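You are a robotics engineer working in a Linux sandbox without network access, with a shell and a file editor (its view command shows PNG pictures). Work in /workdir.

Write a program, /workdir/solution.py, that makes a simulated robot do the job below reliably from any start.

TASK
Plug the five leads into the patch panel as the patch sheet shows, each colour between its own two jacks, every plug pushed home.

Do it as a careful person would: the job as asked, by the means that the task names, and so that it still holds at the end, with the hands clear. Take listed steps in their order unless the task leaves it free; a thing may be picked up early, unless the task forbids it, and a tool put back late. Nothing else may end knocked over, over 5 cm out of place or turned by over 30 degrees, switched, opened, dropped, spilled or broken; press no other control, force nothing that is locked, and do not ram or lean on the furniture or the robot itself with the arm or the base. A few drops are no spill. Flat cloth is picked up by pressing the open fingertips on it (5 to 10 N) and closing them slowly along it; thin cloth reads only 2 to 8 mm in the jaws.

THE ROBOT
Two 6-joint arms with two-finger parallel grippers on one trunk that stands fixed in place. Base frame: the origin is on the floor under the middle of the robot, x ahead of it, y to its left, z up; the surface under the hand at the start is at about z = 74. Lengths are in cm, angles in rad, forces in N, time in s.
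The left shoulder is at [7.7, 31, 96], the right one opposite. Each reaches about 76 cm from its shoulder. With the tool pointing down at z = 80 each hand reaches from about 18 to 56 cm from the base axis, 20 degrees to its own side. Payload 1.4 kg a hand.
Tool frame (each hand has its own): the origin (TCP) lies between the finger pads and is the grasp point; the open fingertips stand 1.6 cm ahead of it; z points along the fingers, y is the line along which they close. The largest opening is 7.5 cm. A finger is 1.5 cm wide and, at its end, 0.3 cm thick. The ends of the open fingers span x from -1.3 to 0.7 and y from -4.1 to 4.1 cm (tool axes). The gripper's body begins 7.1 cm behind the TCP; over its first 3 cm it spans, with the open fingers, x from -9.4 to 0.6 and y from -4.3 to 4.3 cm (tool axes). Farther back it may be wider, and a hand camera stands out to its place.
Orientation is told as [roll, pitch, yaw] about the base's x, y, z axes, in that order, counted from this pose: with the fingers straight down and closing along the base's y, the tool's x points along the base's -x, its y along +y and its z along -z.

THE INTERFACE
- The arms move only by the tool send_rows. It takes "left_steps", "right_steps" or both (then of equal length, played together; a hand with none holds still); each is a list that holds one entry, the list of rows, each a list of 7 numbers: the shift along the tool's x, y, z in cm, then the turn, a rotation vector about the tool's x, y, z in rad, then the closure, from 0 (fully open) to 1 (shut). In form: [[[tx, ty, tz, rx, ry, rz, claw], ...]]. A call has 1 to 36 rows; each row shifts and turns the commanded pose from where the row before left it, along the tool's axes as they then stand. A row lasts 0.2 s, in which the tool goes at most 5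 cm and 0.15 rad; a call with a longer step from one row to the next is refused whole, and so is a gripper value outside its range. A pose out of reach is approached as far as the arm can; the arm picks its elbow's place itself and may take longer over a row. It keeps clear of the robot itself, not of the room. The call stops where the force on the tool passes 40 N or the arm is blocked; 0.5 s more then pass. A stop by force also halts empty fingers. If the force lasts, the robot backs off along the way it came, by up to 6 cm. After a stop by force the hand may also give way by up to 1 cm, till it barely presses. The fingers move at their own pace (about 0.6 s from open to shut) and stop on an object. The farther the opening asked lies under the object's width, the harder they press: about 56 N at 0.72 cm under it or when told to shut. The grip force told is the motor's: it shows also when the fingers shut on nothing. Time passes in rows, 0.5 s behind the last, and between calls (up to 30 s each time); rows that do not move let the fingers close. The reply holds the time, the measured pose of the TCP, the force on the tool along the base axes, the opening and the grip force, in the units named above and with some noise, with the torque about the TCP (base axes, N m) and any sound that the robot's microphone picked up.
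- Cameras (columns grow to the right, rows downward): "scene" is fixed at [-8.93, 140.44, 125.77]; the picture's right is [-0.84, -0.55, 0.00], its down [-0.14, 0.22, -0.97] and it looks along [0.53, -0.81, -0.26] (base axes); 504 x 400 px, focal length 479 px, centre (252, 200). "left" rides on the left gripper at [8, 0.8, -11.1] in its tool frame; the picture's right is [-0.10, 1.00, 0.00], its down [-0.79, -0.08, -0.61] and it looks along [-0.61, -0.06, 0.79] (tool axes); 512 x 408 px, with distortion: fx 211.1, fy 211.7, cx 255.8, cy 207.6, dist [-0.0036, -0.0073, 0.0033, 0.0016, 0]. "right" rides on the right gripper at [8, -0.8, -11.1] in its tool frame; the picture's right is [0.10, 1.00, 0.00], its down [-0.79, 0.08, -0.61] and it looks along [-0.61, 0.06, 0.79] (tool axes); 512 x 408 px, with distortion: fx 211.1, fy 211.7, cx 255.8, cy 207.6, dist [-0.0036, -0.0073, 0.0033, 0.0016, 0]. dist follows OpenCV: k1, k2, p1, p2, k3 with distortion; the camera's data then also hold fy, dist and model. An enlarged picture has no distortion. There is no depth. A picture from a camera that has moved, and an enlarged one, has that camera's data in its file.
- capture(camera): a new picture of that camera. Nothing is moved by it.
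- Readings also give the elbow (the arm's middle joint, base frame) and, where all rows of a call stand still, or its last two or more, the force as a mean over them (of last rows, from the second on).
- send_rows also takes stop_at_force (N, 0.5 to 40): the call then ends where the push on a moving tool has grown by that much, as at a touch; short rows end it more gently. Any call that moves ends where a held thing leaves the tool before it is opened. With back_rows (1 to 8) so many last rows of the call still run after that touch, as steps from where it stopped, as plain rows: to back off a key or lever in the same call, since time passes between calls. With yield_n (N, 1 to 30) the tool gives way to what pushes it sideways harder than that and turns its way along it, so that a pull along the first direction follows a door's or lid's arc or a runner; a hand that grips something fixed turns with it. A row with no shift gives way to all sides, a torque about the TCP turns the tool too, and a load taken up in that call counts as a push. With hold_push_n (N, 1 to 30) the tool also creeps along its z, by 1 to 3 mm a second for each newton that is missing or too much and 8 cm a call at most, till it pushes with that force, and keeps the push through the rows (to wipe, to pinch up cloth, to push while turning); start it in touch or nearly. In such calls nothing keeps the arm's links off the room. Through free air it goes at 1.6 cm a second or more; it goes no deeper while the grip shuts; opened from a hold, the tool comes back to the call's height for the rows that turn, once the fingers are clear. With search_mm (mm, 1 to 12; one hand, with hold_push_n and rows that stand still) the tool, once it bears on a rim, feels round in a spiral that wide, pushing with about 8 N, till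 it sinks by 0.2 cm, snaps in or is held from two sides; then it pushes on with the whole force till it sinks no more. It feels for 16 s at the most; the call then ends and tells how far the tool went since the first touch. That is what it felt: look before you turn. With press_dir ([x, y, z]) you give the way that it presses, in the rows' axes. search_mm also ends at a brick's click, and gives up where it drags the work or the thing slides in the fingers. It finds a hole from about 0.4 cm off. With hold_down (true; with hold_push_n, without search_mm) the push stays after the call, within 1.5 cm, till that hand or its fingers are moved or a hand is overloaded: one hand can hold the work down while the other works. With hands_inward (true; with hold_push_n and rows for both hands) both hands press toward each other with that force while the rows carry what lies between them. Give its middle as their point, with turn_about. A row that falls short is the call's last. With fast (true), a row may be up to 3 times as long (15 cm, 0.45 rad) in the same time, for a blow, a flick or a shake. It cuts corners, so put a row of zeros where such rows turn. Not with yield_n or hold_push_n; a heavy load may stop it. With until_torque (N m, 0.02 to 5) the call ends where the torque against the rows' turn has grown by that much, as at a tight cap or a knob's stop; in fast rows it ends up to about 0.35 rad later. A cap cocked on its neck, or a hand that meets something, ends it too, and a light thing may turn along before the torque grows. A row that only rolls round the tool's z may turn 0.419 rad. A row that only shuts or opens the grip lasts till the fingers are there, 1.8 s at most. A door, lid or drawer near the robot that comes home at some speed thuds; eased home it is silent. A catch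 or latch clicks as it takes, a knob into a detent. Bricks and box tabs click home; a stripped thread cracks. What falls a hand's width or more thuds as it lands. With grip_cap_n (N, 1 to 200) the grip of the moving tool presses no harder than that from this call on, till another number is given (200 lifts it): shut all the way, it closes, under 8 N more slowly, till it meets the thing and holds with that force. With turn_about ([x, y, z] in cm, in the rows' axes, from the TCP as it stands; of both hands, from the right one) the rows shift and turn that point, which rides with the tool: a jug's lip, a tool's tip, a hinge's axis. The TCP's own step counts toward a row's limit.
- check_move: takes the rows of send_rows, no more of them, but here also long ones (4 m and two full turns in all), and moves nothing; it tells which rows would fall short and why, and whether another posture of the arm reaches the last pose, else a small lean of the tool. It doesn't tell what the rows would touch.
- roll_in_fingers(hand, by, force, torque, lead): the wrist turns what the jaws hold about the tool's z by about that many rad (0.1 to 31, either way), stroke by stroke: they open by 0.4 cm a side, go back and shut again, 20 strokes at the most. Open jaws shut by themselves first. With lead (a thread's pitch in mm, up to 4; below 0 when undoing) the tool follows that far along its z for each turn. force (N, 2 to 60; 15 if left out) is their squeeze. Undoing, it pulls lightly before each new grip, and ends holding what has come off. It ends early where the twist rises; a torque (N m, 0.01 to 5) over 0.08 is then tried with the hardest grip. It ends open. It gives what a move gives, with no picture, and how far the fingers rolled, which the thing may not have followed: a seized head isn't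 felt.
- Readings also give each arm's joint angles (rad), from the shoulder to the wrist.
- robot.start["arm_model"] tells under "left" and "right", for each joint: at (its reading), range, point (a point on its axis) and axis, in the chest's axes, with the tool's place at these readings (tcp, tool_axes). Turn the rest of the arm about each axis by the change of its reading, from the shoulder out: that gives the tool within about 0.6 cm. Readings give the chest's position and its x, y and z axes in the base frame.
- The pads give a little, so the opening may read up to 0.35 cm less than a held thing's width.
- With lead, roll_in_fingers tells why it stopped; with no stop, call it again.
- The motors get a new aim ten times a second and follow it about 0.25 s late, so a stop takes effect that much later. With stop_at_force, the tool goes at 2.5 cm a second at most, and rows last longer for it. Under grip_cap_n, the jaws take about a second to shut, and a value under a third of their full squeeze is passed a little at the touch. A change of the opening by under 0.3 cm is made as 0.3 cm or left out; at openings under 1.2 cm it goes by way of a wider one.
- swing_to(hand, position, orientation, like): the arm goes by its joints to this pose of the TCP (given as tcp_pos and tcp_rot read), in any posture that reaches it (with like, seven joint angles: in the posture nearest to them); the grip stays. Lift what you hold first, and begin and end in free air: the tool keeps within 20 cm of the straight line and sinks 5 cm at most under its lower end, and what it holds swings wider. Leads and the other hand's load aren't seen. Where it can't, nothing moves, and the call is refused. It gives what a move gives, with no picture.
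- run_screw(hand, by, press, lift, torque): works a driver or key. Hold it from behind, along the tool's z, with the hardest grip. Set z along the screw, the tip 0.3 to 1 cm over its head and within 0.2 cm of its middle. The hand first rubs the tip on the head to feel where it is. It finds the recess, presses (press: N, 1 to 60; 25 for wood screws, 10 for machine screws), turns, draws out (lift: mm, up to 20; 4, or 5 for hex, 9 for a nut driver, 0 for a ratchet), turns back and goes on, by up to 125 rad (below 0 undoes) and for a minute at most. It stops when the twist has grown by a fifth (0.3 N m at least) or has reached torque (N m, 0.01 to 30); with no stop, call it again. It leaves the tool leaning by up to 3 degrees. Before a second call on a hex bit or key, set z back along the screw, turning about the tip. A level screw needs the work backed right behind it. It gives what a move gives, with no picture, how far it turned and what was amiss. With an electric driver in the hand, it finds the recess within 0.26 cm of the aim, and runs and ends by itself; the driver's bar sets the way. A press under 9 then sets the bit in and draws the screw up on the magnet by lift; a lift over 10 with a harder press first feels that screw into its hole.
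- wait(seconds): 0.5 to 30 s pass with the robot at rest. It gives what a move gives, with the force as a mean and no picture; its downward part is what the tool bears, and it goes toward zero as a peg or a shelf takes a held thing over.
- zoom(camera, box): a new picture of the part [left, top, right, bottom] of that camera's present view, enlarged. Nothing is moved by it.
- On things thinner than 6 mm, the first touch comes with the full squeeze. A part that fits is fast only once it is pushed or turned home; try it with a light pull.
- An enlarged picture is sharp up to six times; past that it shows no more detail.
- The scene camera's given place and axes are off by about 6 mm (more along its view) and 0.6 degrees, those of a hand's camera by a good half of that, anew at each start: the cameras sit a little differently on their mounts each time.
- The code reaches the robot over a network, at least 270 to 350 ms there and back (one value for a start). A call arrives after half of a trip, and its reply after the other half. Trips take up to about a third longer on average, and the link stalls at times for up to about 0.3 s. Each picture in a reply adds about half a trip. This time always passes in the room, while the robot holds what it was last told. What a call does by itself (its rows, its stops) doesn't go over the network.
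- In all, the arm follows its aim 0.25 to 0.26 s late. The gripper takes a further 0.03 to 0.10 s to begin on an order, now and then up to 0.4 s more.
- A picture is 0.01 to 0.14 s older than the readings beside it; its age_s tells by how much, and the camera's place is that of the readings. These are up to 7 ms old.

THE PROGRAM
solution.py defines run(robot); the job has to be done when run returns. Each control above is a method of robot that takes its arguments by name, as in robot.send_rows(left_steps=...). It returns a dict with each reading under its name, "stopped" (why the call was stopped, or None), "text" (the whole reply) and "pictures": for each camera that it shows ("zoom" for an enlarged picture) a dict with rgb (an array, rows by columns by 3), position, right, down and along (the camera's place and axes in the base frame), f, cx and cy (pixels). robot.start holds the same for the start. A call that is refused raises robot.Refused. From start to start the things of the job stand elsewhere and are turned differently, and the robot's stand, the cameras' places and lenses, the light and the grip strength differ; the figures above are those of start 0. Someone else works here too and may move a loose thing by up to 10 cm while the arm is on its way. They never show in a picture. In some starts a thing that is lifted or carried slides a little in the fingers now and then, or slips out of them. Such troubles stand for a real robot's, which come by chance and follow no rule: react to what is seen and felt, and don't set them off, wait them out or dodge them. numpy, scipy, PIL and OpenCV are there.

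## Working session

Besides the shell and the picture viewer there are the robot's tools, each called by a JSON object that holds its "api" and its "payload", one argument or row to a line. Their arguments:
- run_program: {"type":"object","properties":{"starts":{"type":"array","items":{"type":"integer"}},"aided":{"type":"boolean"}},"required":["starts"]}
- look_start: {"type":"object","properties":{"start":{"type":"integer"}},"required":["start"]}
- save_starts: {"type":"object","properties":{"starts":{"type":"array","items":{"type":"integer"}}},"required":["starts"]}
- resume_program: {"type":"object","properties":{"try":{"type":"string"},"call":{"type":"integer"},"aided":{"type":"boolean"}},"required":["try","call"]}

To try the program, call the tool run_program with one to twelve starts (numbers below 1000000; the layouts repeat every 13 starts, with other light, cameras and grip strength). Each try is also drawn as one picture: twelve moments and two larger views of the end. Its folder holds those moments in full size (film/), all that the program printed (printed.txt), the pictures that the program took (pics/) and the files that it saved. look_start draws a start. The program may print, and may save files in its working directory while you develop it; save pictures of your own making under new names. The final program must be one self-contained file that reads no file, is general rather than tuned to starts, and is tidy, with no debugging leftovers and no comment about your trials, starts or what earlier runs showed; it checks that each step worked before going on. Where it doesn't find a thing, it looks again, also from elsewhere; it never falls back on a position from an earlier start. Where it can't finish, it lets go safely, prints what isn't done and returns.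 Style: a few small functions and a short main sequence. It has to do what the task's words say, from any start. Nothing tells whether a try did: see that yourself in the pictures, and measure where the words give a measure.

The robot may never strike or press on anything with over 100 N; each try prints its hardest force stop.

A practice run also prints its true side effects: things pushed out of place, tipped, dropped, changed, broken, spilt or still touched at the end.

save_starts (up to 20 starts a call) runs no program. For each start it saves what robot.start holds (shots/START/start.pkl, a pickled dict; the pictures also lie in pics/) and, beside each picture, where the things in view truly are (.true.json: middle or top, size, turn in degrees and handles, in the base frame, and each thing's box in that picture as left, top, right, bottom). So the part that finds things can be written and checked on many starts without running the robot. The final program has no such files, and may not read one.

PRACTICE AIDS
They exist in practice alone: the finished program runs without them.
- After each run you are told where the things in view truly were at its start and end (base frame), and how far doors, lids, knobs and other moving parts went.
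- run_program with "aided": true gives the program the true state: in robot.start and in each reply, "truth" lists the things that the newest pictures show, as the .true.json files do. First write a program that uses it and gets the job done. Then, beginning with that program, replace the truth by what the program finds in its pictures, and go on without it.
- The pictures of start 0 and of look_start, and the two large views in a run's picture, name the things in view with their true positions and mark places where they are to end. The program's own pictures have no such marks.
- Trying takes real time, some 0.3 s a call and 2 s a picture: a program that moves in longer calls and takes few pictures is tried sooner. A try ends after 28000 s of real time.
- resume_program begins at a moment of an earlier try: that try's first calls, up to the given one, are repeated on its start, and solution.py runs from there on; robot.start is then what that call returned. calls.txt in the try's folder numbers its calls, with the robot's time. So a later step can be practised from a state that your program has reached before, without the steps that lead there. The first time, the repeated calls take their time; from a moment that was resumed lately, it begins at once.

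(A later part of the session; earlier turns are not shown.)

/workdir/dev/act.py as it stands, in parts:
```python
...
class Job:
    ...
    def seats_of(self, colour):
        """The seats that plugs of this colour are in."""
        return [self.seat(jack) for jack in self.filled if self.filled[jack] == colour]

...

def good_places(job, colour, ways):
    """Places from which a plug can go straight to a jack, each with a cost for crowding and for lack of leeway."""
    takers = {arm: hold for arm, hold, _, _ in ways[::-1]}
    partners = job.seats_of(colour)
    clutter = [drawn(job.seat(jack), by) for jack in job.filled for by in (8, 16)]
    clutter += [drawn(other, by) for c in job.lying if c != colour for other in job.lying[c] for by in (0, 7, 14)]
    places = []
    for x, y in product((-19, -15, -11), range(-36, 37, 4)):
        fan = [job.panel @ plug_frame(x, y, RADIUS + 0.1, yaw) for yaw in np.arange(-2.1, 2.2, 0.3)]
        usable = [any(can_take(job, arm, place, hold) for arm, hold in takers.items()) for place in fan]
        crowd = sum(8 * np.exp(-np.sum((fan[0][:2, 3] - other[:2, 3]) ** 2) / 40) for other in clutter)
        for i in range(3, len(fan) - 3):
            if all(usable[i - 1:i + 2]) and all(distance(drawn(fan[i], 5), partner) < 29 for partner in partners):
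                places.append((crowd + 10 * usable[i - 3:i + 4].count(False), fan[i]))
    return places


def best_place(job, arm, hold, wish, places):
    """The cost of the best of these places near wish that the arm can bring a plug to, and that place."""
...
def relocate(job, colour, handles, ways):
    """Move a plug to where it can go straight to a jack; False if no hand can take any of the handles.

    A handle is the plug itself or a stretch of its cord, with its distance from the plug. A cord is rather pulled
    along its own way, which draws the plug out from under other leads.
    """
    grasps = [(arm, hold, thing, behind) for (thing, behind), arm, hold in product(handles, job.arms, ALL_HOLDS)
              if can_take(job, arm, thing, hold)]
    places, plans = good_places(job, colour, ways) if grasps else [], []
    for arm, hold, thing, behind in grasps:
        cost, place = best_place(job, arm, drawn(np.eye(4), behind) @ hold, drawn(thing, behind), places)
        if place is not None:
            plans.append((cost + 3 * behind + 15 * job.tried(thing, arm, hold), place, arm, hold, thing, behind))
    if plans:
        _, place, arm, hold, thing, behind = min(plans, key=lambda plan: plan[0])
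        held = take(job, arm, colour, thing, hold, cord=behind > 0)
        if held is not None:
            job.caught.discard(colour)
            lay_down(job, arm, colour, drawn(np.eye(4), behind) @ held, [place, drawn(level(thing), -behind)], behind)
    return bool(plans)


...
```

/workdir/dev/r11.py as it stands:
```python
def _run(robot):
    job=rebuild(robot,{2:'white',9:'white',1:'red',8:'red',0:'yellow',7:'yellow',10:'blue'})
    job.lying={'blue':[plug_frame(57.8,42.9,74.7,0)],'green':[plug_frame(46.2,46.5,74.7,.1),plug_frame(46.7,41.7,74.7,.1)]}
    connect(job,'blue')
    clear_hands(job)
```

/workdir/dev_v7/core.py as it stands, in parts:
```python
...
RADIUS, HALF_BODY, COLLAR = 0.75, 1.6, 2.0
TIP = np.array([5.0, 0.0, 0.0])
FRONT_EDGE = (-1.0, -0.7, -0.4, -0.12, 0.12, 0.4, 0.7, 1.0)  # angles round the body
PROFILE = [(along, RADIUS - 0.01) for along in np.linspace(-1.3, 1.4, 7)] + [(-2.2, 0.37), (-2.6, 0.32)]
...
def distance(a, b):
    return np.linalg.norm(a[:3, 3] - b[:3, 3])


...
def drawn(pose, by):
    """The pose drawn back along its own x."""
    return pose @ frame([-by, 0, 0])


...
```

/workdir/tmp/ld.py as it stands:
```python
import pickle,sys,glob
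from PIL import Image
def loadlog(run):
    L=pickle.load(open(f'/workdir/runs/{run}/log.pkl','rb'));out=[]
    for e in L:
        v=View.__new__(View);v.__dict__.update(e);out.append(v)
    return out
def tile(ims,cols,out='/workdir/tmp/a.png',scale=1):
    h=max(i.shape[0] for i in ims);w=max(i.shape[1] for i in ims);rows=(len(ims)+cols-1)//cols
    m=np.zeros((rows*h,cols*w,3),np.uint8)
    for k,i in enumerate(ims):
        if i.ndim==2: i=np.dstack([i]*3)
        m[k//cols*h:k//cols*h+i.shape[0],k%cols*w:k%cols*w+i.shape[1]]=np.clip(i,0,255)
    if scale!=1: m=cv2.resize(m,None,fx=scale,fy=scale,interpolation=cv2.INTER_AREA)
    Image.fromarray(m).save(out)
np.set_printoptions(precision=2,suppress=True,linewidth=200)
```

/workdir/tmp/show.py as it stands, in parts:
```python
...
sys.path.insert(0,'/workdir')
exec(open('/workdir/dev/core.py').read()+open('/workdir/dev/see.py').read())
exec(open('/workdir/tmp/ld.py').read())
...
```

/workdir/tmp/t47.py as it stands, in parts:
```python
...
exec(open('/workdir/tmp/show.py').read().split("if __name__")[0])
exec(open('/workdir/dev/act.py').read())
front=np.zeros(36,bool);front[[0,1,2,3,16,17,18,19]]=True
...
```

View /workdir/tmp/a.png

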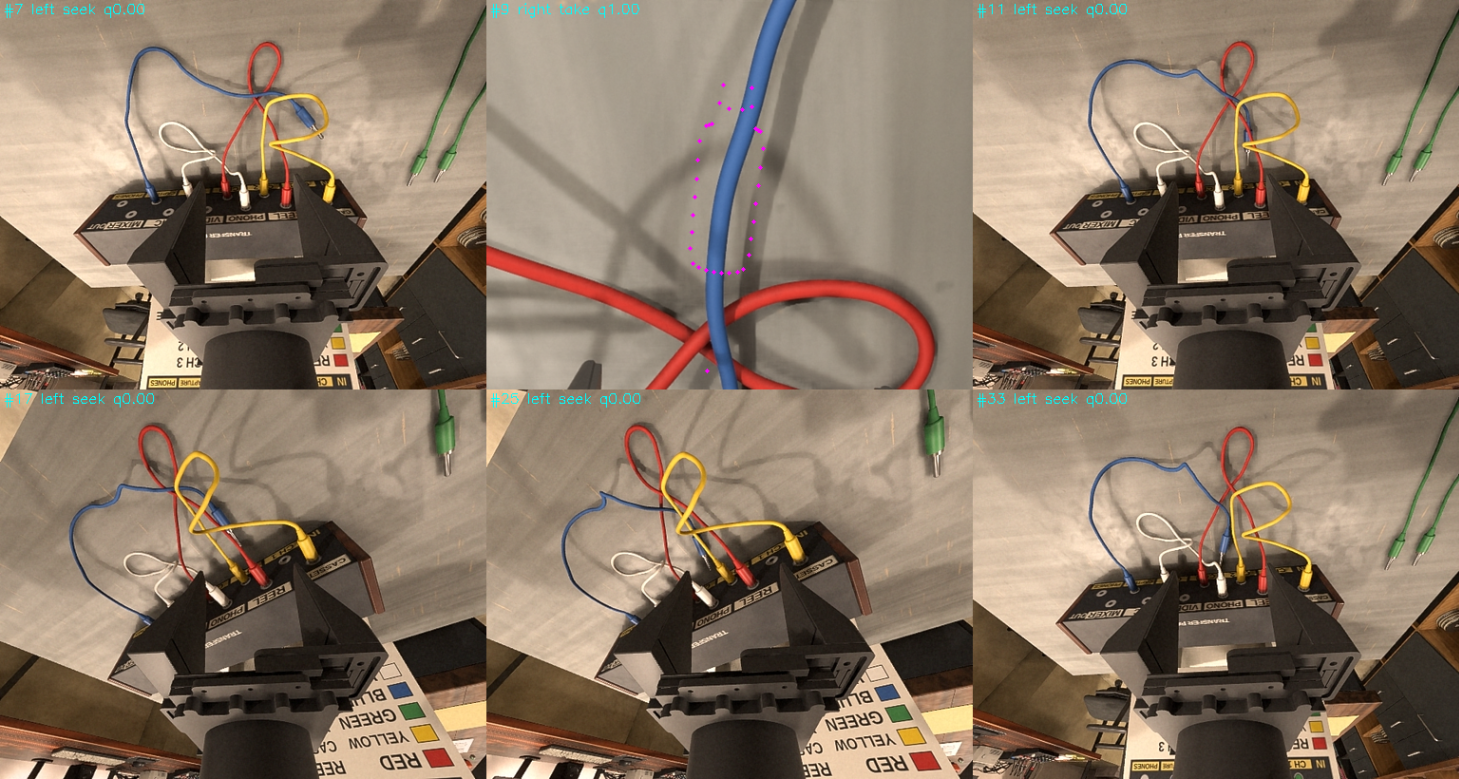

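```bash
cd /workdir && python3 - <<'E'
s=open('dev/act.py').read()
old='''def good_places(job, colour, ways):
    """Places from which a plug can go straight to a jack, each with a cost for crowding and for lack of leeway."""
    takers = {arm: hold for arm, hold, _, _ in ways[::-1]}
    partners = job.seats_of(colour)
'''
new='''def cord_allows(job, colour, place, behind):
    """Whether the cord from a partner that is plugged in reaches this far behind a plug at this place."""
    return all(distance(drawn(place, behind), seat) + behind < CORD for seat in job.seats_of(colour))


def good_places(job, colour, ways):
    """Places from which a plug can go straight to a jack, each with a cost for crowding and for lack of leeway."""
    takers = {arm: hold for arm, hold, _, _ in ways[::-1]}
'''
assert old in s;s=s.replace(old,new)
old="all(distance(drawn(fan[i], 5), partner) < 29 for partner in partners):"
assert old in s;s=s.replace(old,"cord_allows(job, colour, fan[i], 5):")
old='''        cost, place = best_place(job, arm, drawn(np.eye(4), behind) @ hold, drawn(thing, behind), places)
'''
new='''        near = [(cost, place) for cost, place in places if cord_allows(job, colour, place, behind)]
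        cost, place = best_place(job, arm, drawn(np.eye(4), behind) @ hold, drawn(thing, behind), near)
'''
assert old in s;s=s.replace(old,new)
open('dev/act.py','w').write(s)
s=open('dev/core.py').read()
old='''TIP = np.array([5.0, 0.0, 0.0])
'''
new=old+'''CORD = 35.0  # how far a lead spans with slack to spare
'''
assert old in s;s=s.replace(old,new)
open('dev/core.py','w').write(s)
E
python3 tmp/mkresume.py 033_start64 dev/r11.py
```

```text
(no output)
```

{"api": "resume_program", "payload": {
  "try": "033_start64",
  "call": 382
}}

```text
start 64: the program ran to its end; ended at 930 s after 106 calls; force stops 0; side effects: none; picture: runs/038_start64/film.png
truly, at the start (base frame, cm): red patch lead middle [27.2, -24.4, 74.3]; red jack plug middle [37.9, -14.8, 74.7], turned -57.0 degrees; red jack plug middle [40.5, -18.9, 74.7], turned -57.0 degrees; yellow patch lead middle [43.2, -30.9, 74.3]; yellow jack plug middle [57.5, -29.5, 74.7], turned -94.0 degrees; yellow jack plug middle [57.2, -34.3, 74.7], turned -94.0 degrees; green patch lead middle [32.4, 42.5, 74.3]; green jack plug middle [46.2, 46.5, 74.7], turned -83.0 degrees; green jack plug middle [46.7, 41.7, 74.7], turned -83.0 degrees; blue patch lead middle [45.4, 39.5, 74.3]; blue jack plug middle [59.7, 42.6, 74.7], turned -106.0 degrees; blue jack plug middle [58.3, 38.0, 74.7], turned -106.0 degrees; white patch lead middle [42.2, 11.1, 74.3]; white jack plug middle [33.4, 22.4, 74.7], turned 30.0 degrees; white jack plug middle [37.5, 24.8, 74.7], turned 30.0 degrees
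truly, at the end (base frame, cm): red patch lead middle [34.3, 12.0, 76.8]; red jack plug middle [47.1, 5.7, 77.8], turned -90.0 degrees; red jack plug middle [47.1, 16.2, 81.2], turned -90.0 degrees; yellow patch lead middle [36.5, 16.0, 80.5]; yellow jack plug middle [47.1, 12.7, 77.8], turned -90.0 degrees; yellow jack plug middle [47.1, 23.2, 81.2], turned -90.0 degrees; green patch lead middle [32.3, 42.7, 74.3]; green jack plug middle [46.2, 46.5, 74.7], turned -83.0 degrees; green jack plug middle [46.6, 41.7, 74.7], turned -86.0 degrees; blue patch lead middle [36.8, -15.3, 78.9]; blue jack plug middle [47.1, -11.8, 81.2], turned -91.0 degrees; blue jack plug middle [47.1, -8.3, 77.8], turned -90.0 degrees; white patch lead middle [39.7, 2.0, 76.0]; white jack plug middle [47.1, 9.2, 81.2], turned -90.0 degrees; white jack plug middle [47.1, -1.3, 77.8], turned -90.0 degrees
home 8
```

```bash
cd /workdir && sh build.sh; cut -c1-190 runs/038_start64/trace.txt | grep -v "fit aim\|push (\|steps\|fit take\|fit cord\|ring #"; cat dev/core.py dev/see.py dev/act.py > tmp/final.py; python3 tmp/lint.py tmp/final.py; mkdir -p dev_v8 && cp dev/core.py dev/see.py dev/act.py dev/dbg.py dev_v8/; grep -n "enter False\|ring #\|fit aim\|push (" runs/033_start59/trace.txt | awk -F: '$1>0' | sed -n '1,400p' | grep -n "green" | head -30
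```

```text
    0 > connect (, blue)
  728     wide #0 left blue 4 [45.75 41.92 92.19]
  728      verify blue #1 <36.1 20.8 74.7 y75 r23> q0.50
  728      verify blue #2 <36.1 20.7 74.7 y74 r23> q0.55
  728      verify blue #3 <36.1 20.7 74.7 y74 r23> q0.59
  728      verify blue #4 <36.1 20.7 74.7 y74 r23> q0.56
  734     wide #5 left blue 4 [37.95 35.96 93.77]
  734      verify blue #6 <35.1 19.8 74.7 y38 r-0> q0.99
  734   plans 4 of ways l0.70:5:0.00 r0.70:5:0.00 l0.55:5:-0.15 r0.55:5:0.00 -> ('left', 5, 0.0)
  753    take left blue <35.1 19.8 74.7 y38 r-0> pitch,yaw [-0.7  0. ] -> [-0.01  0.    0.03] 1.37
  764    carry False T[ 35.49 -11.71  81.86   0.    -0.7   -0.  ] 1.37 dev 0.4 0.2 0.4 0.7 1.2 4.4
  774    carry True T[34.21 19.13 77.64  0.   -0.7   0.66] 1.37 dev 0.5 0.4 0.5 0.4 0.5 0.5
  780    laid (<35.1 19.8 74.8 y38 r0>) (<35.0 19.4 77.3 y38 r0>)
  783     wide #9 left blue 5 [34.85 10.09 94.41]
  783      verify blue #10 <34.9 19.1 74.7 y41 r-2> q0.96
  783   plans 0 of ways l0.70:5:0.00 r0.70:5:0.00 l0.55:5:-0.15 r0.55:5:0.00 -> None
  783   free_cord #9 blue ((<30.6 8.0 74.8 y75 r0>, 12.50))
  808    take left blue <30.6 8.0 74.8 y75 r0> pitch,yaw [-0.7   3.14] -> [-0.04  0.    0.13] 0.25
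  833    carry True T[ 32.04 -23.59  77.81   0.    -0.7   -1.94] 0.25 dev 0.4 0.4 0.4 0.3 0.5 0.4 0.4 0.5 0.5 0.5 0.5 0.3 0.3 1.1
  840    laid (<36.6 -12.0 74.8 y69 r0>, <33.7 20.1 74.8 y75 r0>) (<36.6 -12.5 78.6 y69 r-1>)
  850     wide #13 right blue 4 [39.91 -9.68 90.79]
  850      verify blue #14 <38.6 -11.9 74.8 y-36 r-5> q0.94
  850   plans 4 of ways l0.70:5:0.00 r0.70:5:0.00 l0.55:5:-0.15 r0.55:5:0.00 -> ('left', 5, 0.0)
  877    take left blue <38.6 -11.9 74.8 y-36 r-5> pitch,yaw [-0.7  0. ] -> [0.38 0.   0.35] 1.33
  884    carry True T[ 35.88 -11.71  82.18   0.    -0.7   -0.  ] 1.33 dev 1.5 0.8 0.6 0.9
  899    enter True
  911    ! left push {'heard': 'snap'} [ 45.4  -11.32  82.46   0.04  -0.78  -0.01]
  919    snapped True
  924      seen #18 blue -0.13
  924    gap 5 -0.13
  924 < connect None
unused []
long outline 29
59:182:  606      fit aim green #74 <38.7 19.3 77.1 y-0 r-3> q0.76 d [ 0.15  0.12 -0.31] [ 0.    0.05 -0.01]
60:183:  606      fit aim green #74 <39.0 19.2 77.1 y-1 r-2> q0.78 d [ 0.41  0.08 -0.38] [ 0.    0.04 -0.02]
61:184:  606      fit aim green #74 <39.2 19.2 77.0 y-1 r-1> q0.79 d [ 0.5   0.06 -0.55] [ 0.    0.23 -0.02]
79:204:  696      fit aim green #76 <39.0 19.4 77.0 y-0 r-3> q0.77 d [ 0.18  0.11 -0.3 ] [ 0.    0.05 -0.01]
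80:205:  696      fit aim green #76 <39.2 19.4 76.9 y-1 r-2> q0.78 d [ 0.42  0.09 -0.36] [ 0.    0.04 -0.01]
81:206:  696      fit aim green #76 <39.4 19.4 76.9 y-0 r-2> q0.78 d [ 0.48  0.07 -0.51] [ 0.    0.23 -0.01]
92:231:  795      fit aim green #82 <38.7 1.8 80.7 y-0 r-2> q0.71 d [ 0.1   0.08 -0.22] [ 0.    0.04 -0.01]
93:232:  795      fit aim green #82 <38.6 1.7 80.5 y-0 r-2> q0.09 d [ 0.05 -0.02 -0.44] [ 0.    0.03 -0.01]
94:233:  795      fit aim green #82 <38.1 1.6 80.2 y-0 r9> q-0.23 d [-0.64 -0.02 -0.58] [ 0.    0.04 -0.  ]
```

```bash
cd /workdir && sed -n 172,222p runs/033_start59/trace.txt | cut -c1-230; python3 tmp/show.py -c4 -s0.75 033_start59 73 74 75 76
```

```text
  572     wide #69 left green 2 [46.11 41.63 91.93]
  572      verify green #70 <52.6 41.8 74.7 y-23 r-7> q0.97
  572      verify green #71 <54.5 46.1 74.7 y-21 r-8> q0.96
  572   plans 6 of ways l0.70:3:0.00 l0.70:6:0.00 r0.70:3:0.00 l0.55:3:0.00 r0.55:3:0.00 -> ('left', 6, 0.0)
  577      fit take green #72 <52.6 42.1 74.7 y-25 r-5> q0.95 d [-0.18  0.31 -0.01] [-0.   -0.03 -0.03]
  580      fit take green #73 <52.3 42.3 74.7 y-25 r-5> q0.86 d [-0.28  0.01 -0.  ] [ 0.    0.   -0.01]
  587      steps 0.00,0.04,0.12 | 0.14,0.20,0.04 | 0.02,0.03,-0.10 | -0.01,0.08,-0.02 | -0.10,0.01,-0.02 | -0.02,0.08,0.05
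  587    take left green <52.6 41.8 74.7 y-23 r-7> pitch,yaw [-0.7  0. ] -> [-0.11  0.   -0.01] 1.37
  603    carry True T[35.36 19.23 78.42 -0.   -0.7   0.  ] 1.34 dev 0.8 0.1 0.4 0.4 0.4 0.5 0.3 0.4 0.5 0.5
  606      ring #74 [ 0.    0.1  -0.17] q0.62
  606      fit aim green #74 <38.7 19.3 77.1 y-0 r-3> q0.76 d [ 0.15  0.12 -0.31] [ 0.    0.05 -0.01]
  606      fit aim green #74 <39.0 19.2 77.1 y-1 r-2> q0.78 d [ 0.41  0.08 -0.38] [ 0.    0.04 -0.02]
  606      fit aim green #74 <39.2 19.2 77.0 y-1 r-1> q0.79 d [ 0.5   0.06 -0.55] [ 0.    0.23 -0.02]
  617      push (4, 0, 0) True [-2.5   0.17  0.12] [0.3 0.4 0.2] [-9.3, 1.7, 4.4] 1.34 dev 2.6
  623      push (6, 0.1, 0) True [-2.3  0.2  0.2] [1.1 0.5 0.5] [-11.8, 0.2, 7.2] 1.34 dev 3.9
  629      push (4, 0, 0.8) True [-2.34  0.26  0.11] [-0.2  1.  -0.1] [-9.1, -2.2, 8.7] 1.34 dev 2.6
  635      push (8, 0.1, 0) True [-2.1   0.25  0.3 ] [1.6 0.4 0.5] [-11.7, -0.1, 7.6] 1.34 dev 5.3
  641      push (11, 0.1, 0) True [-1.92  0.33  0.33] [2.  0.5 0.6] [-17.6, 0.5, 10.3] 1.34 dev 7.6
  647      push (-3,) True [-0.1  -0.05  0.02] [ 0.8  0.4 -0.1] [-1.0, -0.5, 4.5] 1.34 dev 2.8
  649      push (0,) True [-2.88  0.03  0.08] [0.5 0.1 0. ] [-1.7, -0.1, 0.3] 1.34 dev 0.8
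  651      steps -0.31,0.14,-0.18 | 0.07,-0.08,0.15 | 0.10,0.02,0.08 | -0.16,0.08,-0.06 | 0.15,-0.04,0.10 | 0.10,0.07,0.08 | 0.10,-0.01,0.11 | -0.04,0.04,0.05 | -0.29,0.07,0.02
  651    enter False
  654      ring #75 [ 0.    0.11 -0.18] q0.52
  665      push (4, 0, 0) True [-3.53  0.15 -0.51] [ 0.5  2.1 -0.3] [-1.7, -0.4, -1.6] 1.34 dev 3.3
  671      push (6, 0.1, 0) True [-3.45  0.15 -0.47] [ 1.3  1.6 -0.2] [-7.1, -0.3, 1.7] 1.34 dev 4.8
  677      push (4, 0, 0.8) True [-3.52  0.24 -0.77] [-0.4  2.2 -1.1] [-2.4, -1.5, -1.3] 1.34 dev 3.5
  683      push (8, 0.1, 0) True [-3.36  0.17 -0.4 ] [ 1.4  1.6 -0.2] [-7.5, -0.5, 1.4] 1.34 dev 6.3
  689      push (11, 0.1, 0) True [-3.25  0.22 -0.33] [ 1.4  1.7 -0.1] [-12.5, 0.0, 2.9] 1.34 dev 8.6
  691      push (0,) True [-3.64 -0.02 -0.6 ] [ 0.6  2.5 -0.5] [-0.5, -0.2, 0.2] 1.34 dev 0.6
  693      steps 0.13,-0.10,0.47 | -0.09,-0.08,0.03 | 0.01,-0.14,0.22 | -0.06,0.07,0.06 | 0.07,0.05,0.06 | -0.06,0.02,0.09 | -0.16,0.02,-0.03 | -0.70,0.06,-0.36 | -1.23,0.24,-0.57
  693    enter False
  696      ring #76 [ 0.    0.11 -0.16] q0.75
  696      fit aim green #76 <39.0 19.4 77.0 y-0 r-3> q0.77 d [ 0.18  0.11 -0.3 ] [ 0.    0.05 -0.01]
  696      fit aim green #76 <39.2 19.4 76.9 y-1 r-2> q0.78 d [ 0.42  0.09 -0.36] [ 0.    0.04 -0.01]
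  696      fit aim green #76 <39.4 19.4 76.9 y-0 r-2> q0.78 d [ 0.48  0.07 -0.51] [ 0.    0.23 -0.01]
  707      push (4, 0, 0) True [-2.41  0.21  0.14] [ 0.6  0.4 -0. ] [-10.0, -0.2, 4.4] 1.34 dev 2.9
  713      push (6, 0.1, 0) True [-2.16  0.23  0.23] [ 1.5  1.1 -0. ] [-10.8, -0.2, 5.7] 1.34 dev 4.2
  719      push (4, 0, 0.8) True [-2.19  0.33  0.14] [-0.1  1.9 -0.6] [-9.7, -1.7, 8.0] 1.34 dev 2.8
  725      push (8, 0.1, 0) True [-1.86  0.28  0.34] [1.4 0.9 0. ] [-10.9, -0.7, 6.3] 1.34 dev 5.6
  725      steps 0.50,-0.16,0.62 | -0.15,0.06,0.02 | -0.08,-0.07,-0.02 | -0.10,0.02,-0.09 | 0.15,-0.12,0.14 | -0.01,0.07,0.18 | -0.07,0.07,-0.02 | -0.07,0.02,0.15 | -0.23,0.08,0.04
  725    enter True
  731      push (10,) True [-1.31  0.34  0.46] [ 2.2  0.3 -0.1] [-14.8, -0.5, 8.4] 1.34 dev 6.9
  737      push (14,) True [-0.18  0.41  0.59] [ 1.8 -0.5  0.1] [-13.4, -0.5, 5.7] 1.34 dev 9.4
  743    ! left push {'heard': 'snap'} [44.31 19.68 79.15  0.06 -0.73 -0.03]
  743      push (18,) True [0.16 0.52 0.64] [ 2.6  0.8 -0.1] [-21.4, 0.4, 8.3] 1.34 dev 12.9
  749      push (21,) True [0.26 0.55 0.71] [ 2.6  0.7 -0. ] [-24.0, 0.3, 9.4] 1.34 dev 15.0
  751      push (0,) True [-0.44 -0.05  0.21] [ 1.1  1.5 -0.4] [-3.9, 1.6, 6.0] 1.34 dev 0.8
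  751    snapped True
  756      seen #77 green 0.09
  756    gap 6 0.09
  759     wide #78 left green 2 [45.85 41.47 93.09]
```

View /workdir/tmp/a.png

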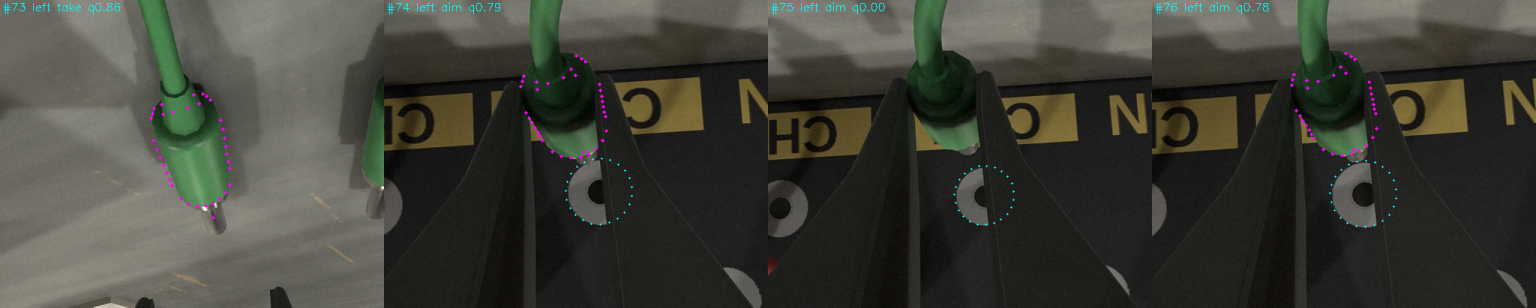

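```bash
cd /workdir && cat dev/core.py dev/see.py dev/act.py > solution.py && python3 -c "import solution" && python3 tmp/lint.py solution.py && wc -l solution.py && grep -n "open(\|pickle\|imwrite\|print(" solution.py; awk 'length>120' solution.py | wc -l; grep -n "#" solution.py | grep -v "# ----" | cut -c1-170; md5sum solution.py; cp solution.py dev_v8/final.py
```

```text
unused []
long outline 29
1207 solution.py
1204:        print("Stopped:", reason)
1207:        print(f"Not done: the {colour} lead is not plugged in at both ends.")
0
15:# The robot; points are in the tool's frame.
17:JOINTS = [0, 1, 3, 4, 5, 6]  # the six of the seven readings that move
18:STIFFNESS = np.array([8000, 8000, 8000, 1000, 1000, 1000])  # N cm / rad
23:# The panel's frame lies on the table under the middle of its face, with x pointing into it.
31:# A plug's frame lies in the middle of its coloured body, with x toward the tip.
34:CORD = 35.0  # how far a lead spans with slack to spare
35:FRONT_EDGE = (-1.0, -0.7, -0.4, -0.12, 0.12, 0.4, 0.7, 1.0)  # angles round the body
37:HUES = {"red": (0, 18), "yellow": (58, 23), "green": (135, 30), "blue": (215, 32)}  # middle and width in degrees
40:# Spots to look from: y counts from the panel's middle toward the arm's own side.
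50:HOVER, STANDOFF = 8.0, 9.0  # above a plug, before a jack
51:CARRY, CRUISE = 84.5, 92.0  # heights of the hand with and without a lead
52:EMPTY = 0.06  # opening of jaws that are shut on nothing
53:GENTLE = 0.3  # length of a row near the table
54:CELL = 0.2  # grid of the table's map
55:OPENINGS = [2.5, 3.2, 2.0]  # for one attempt at a grasp after another
56:ENTRIES = [(7, True), (8.5, False), (6.5, True)]  # for each attempt: how far out to aim, and whether to refit the hold
57:LEAST_MATCHES = [0.75, 0.68, 0.6, 0.55]  # for what counts as a plug, in one round of work after another
632:        self.panel = panel_frame(48, 5, 0)  # only where to look first
633:        self.wiring = {}  # colour: its two jacks
634:        self.filled = {}  # jack: the colour of the plug in it
635:        self.home = set()  # jacks whose plug is known to be home
636:        self.lying = {}  # colour: where its loose plugs were last seen
637:        self.grasps = []  # (place, arm, hold) of each attempt
638:        self.caught = set()  # colours that another lead covers or holds back
1017:    height = 0.2 if colour == "yellow" else -0.3  # a yellow plug must not be seen against the yellow labels
310dccb9f85cdd48f13fa16988989246  solution.py
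```

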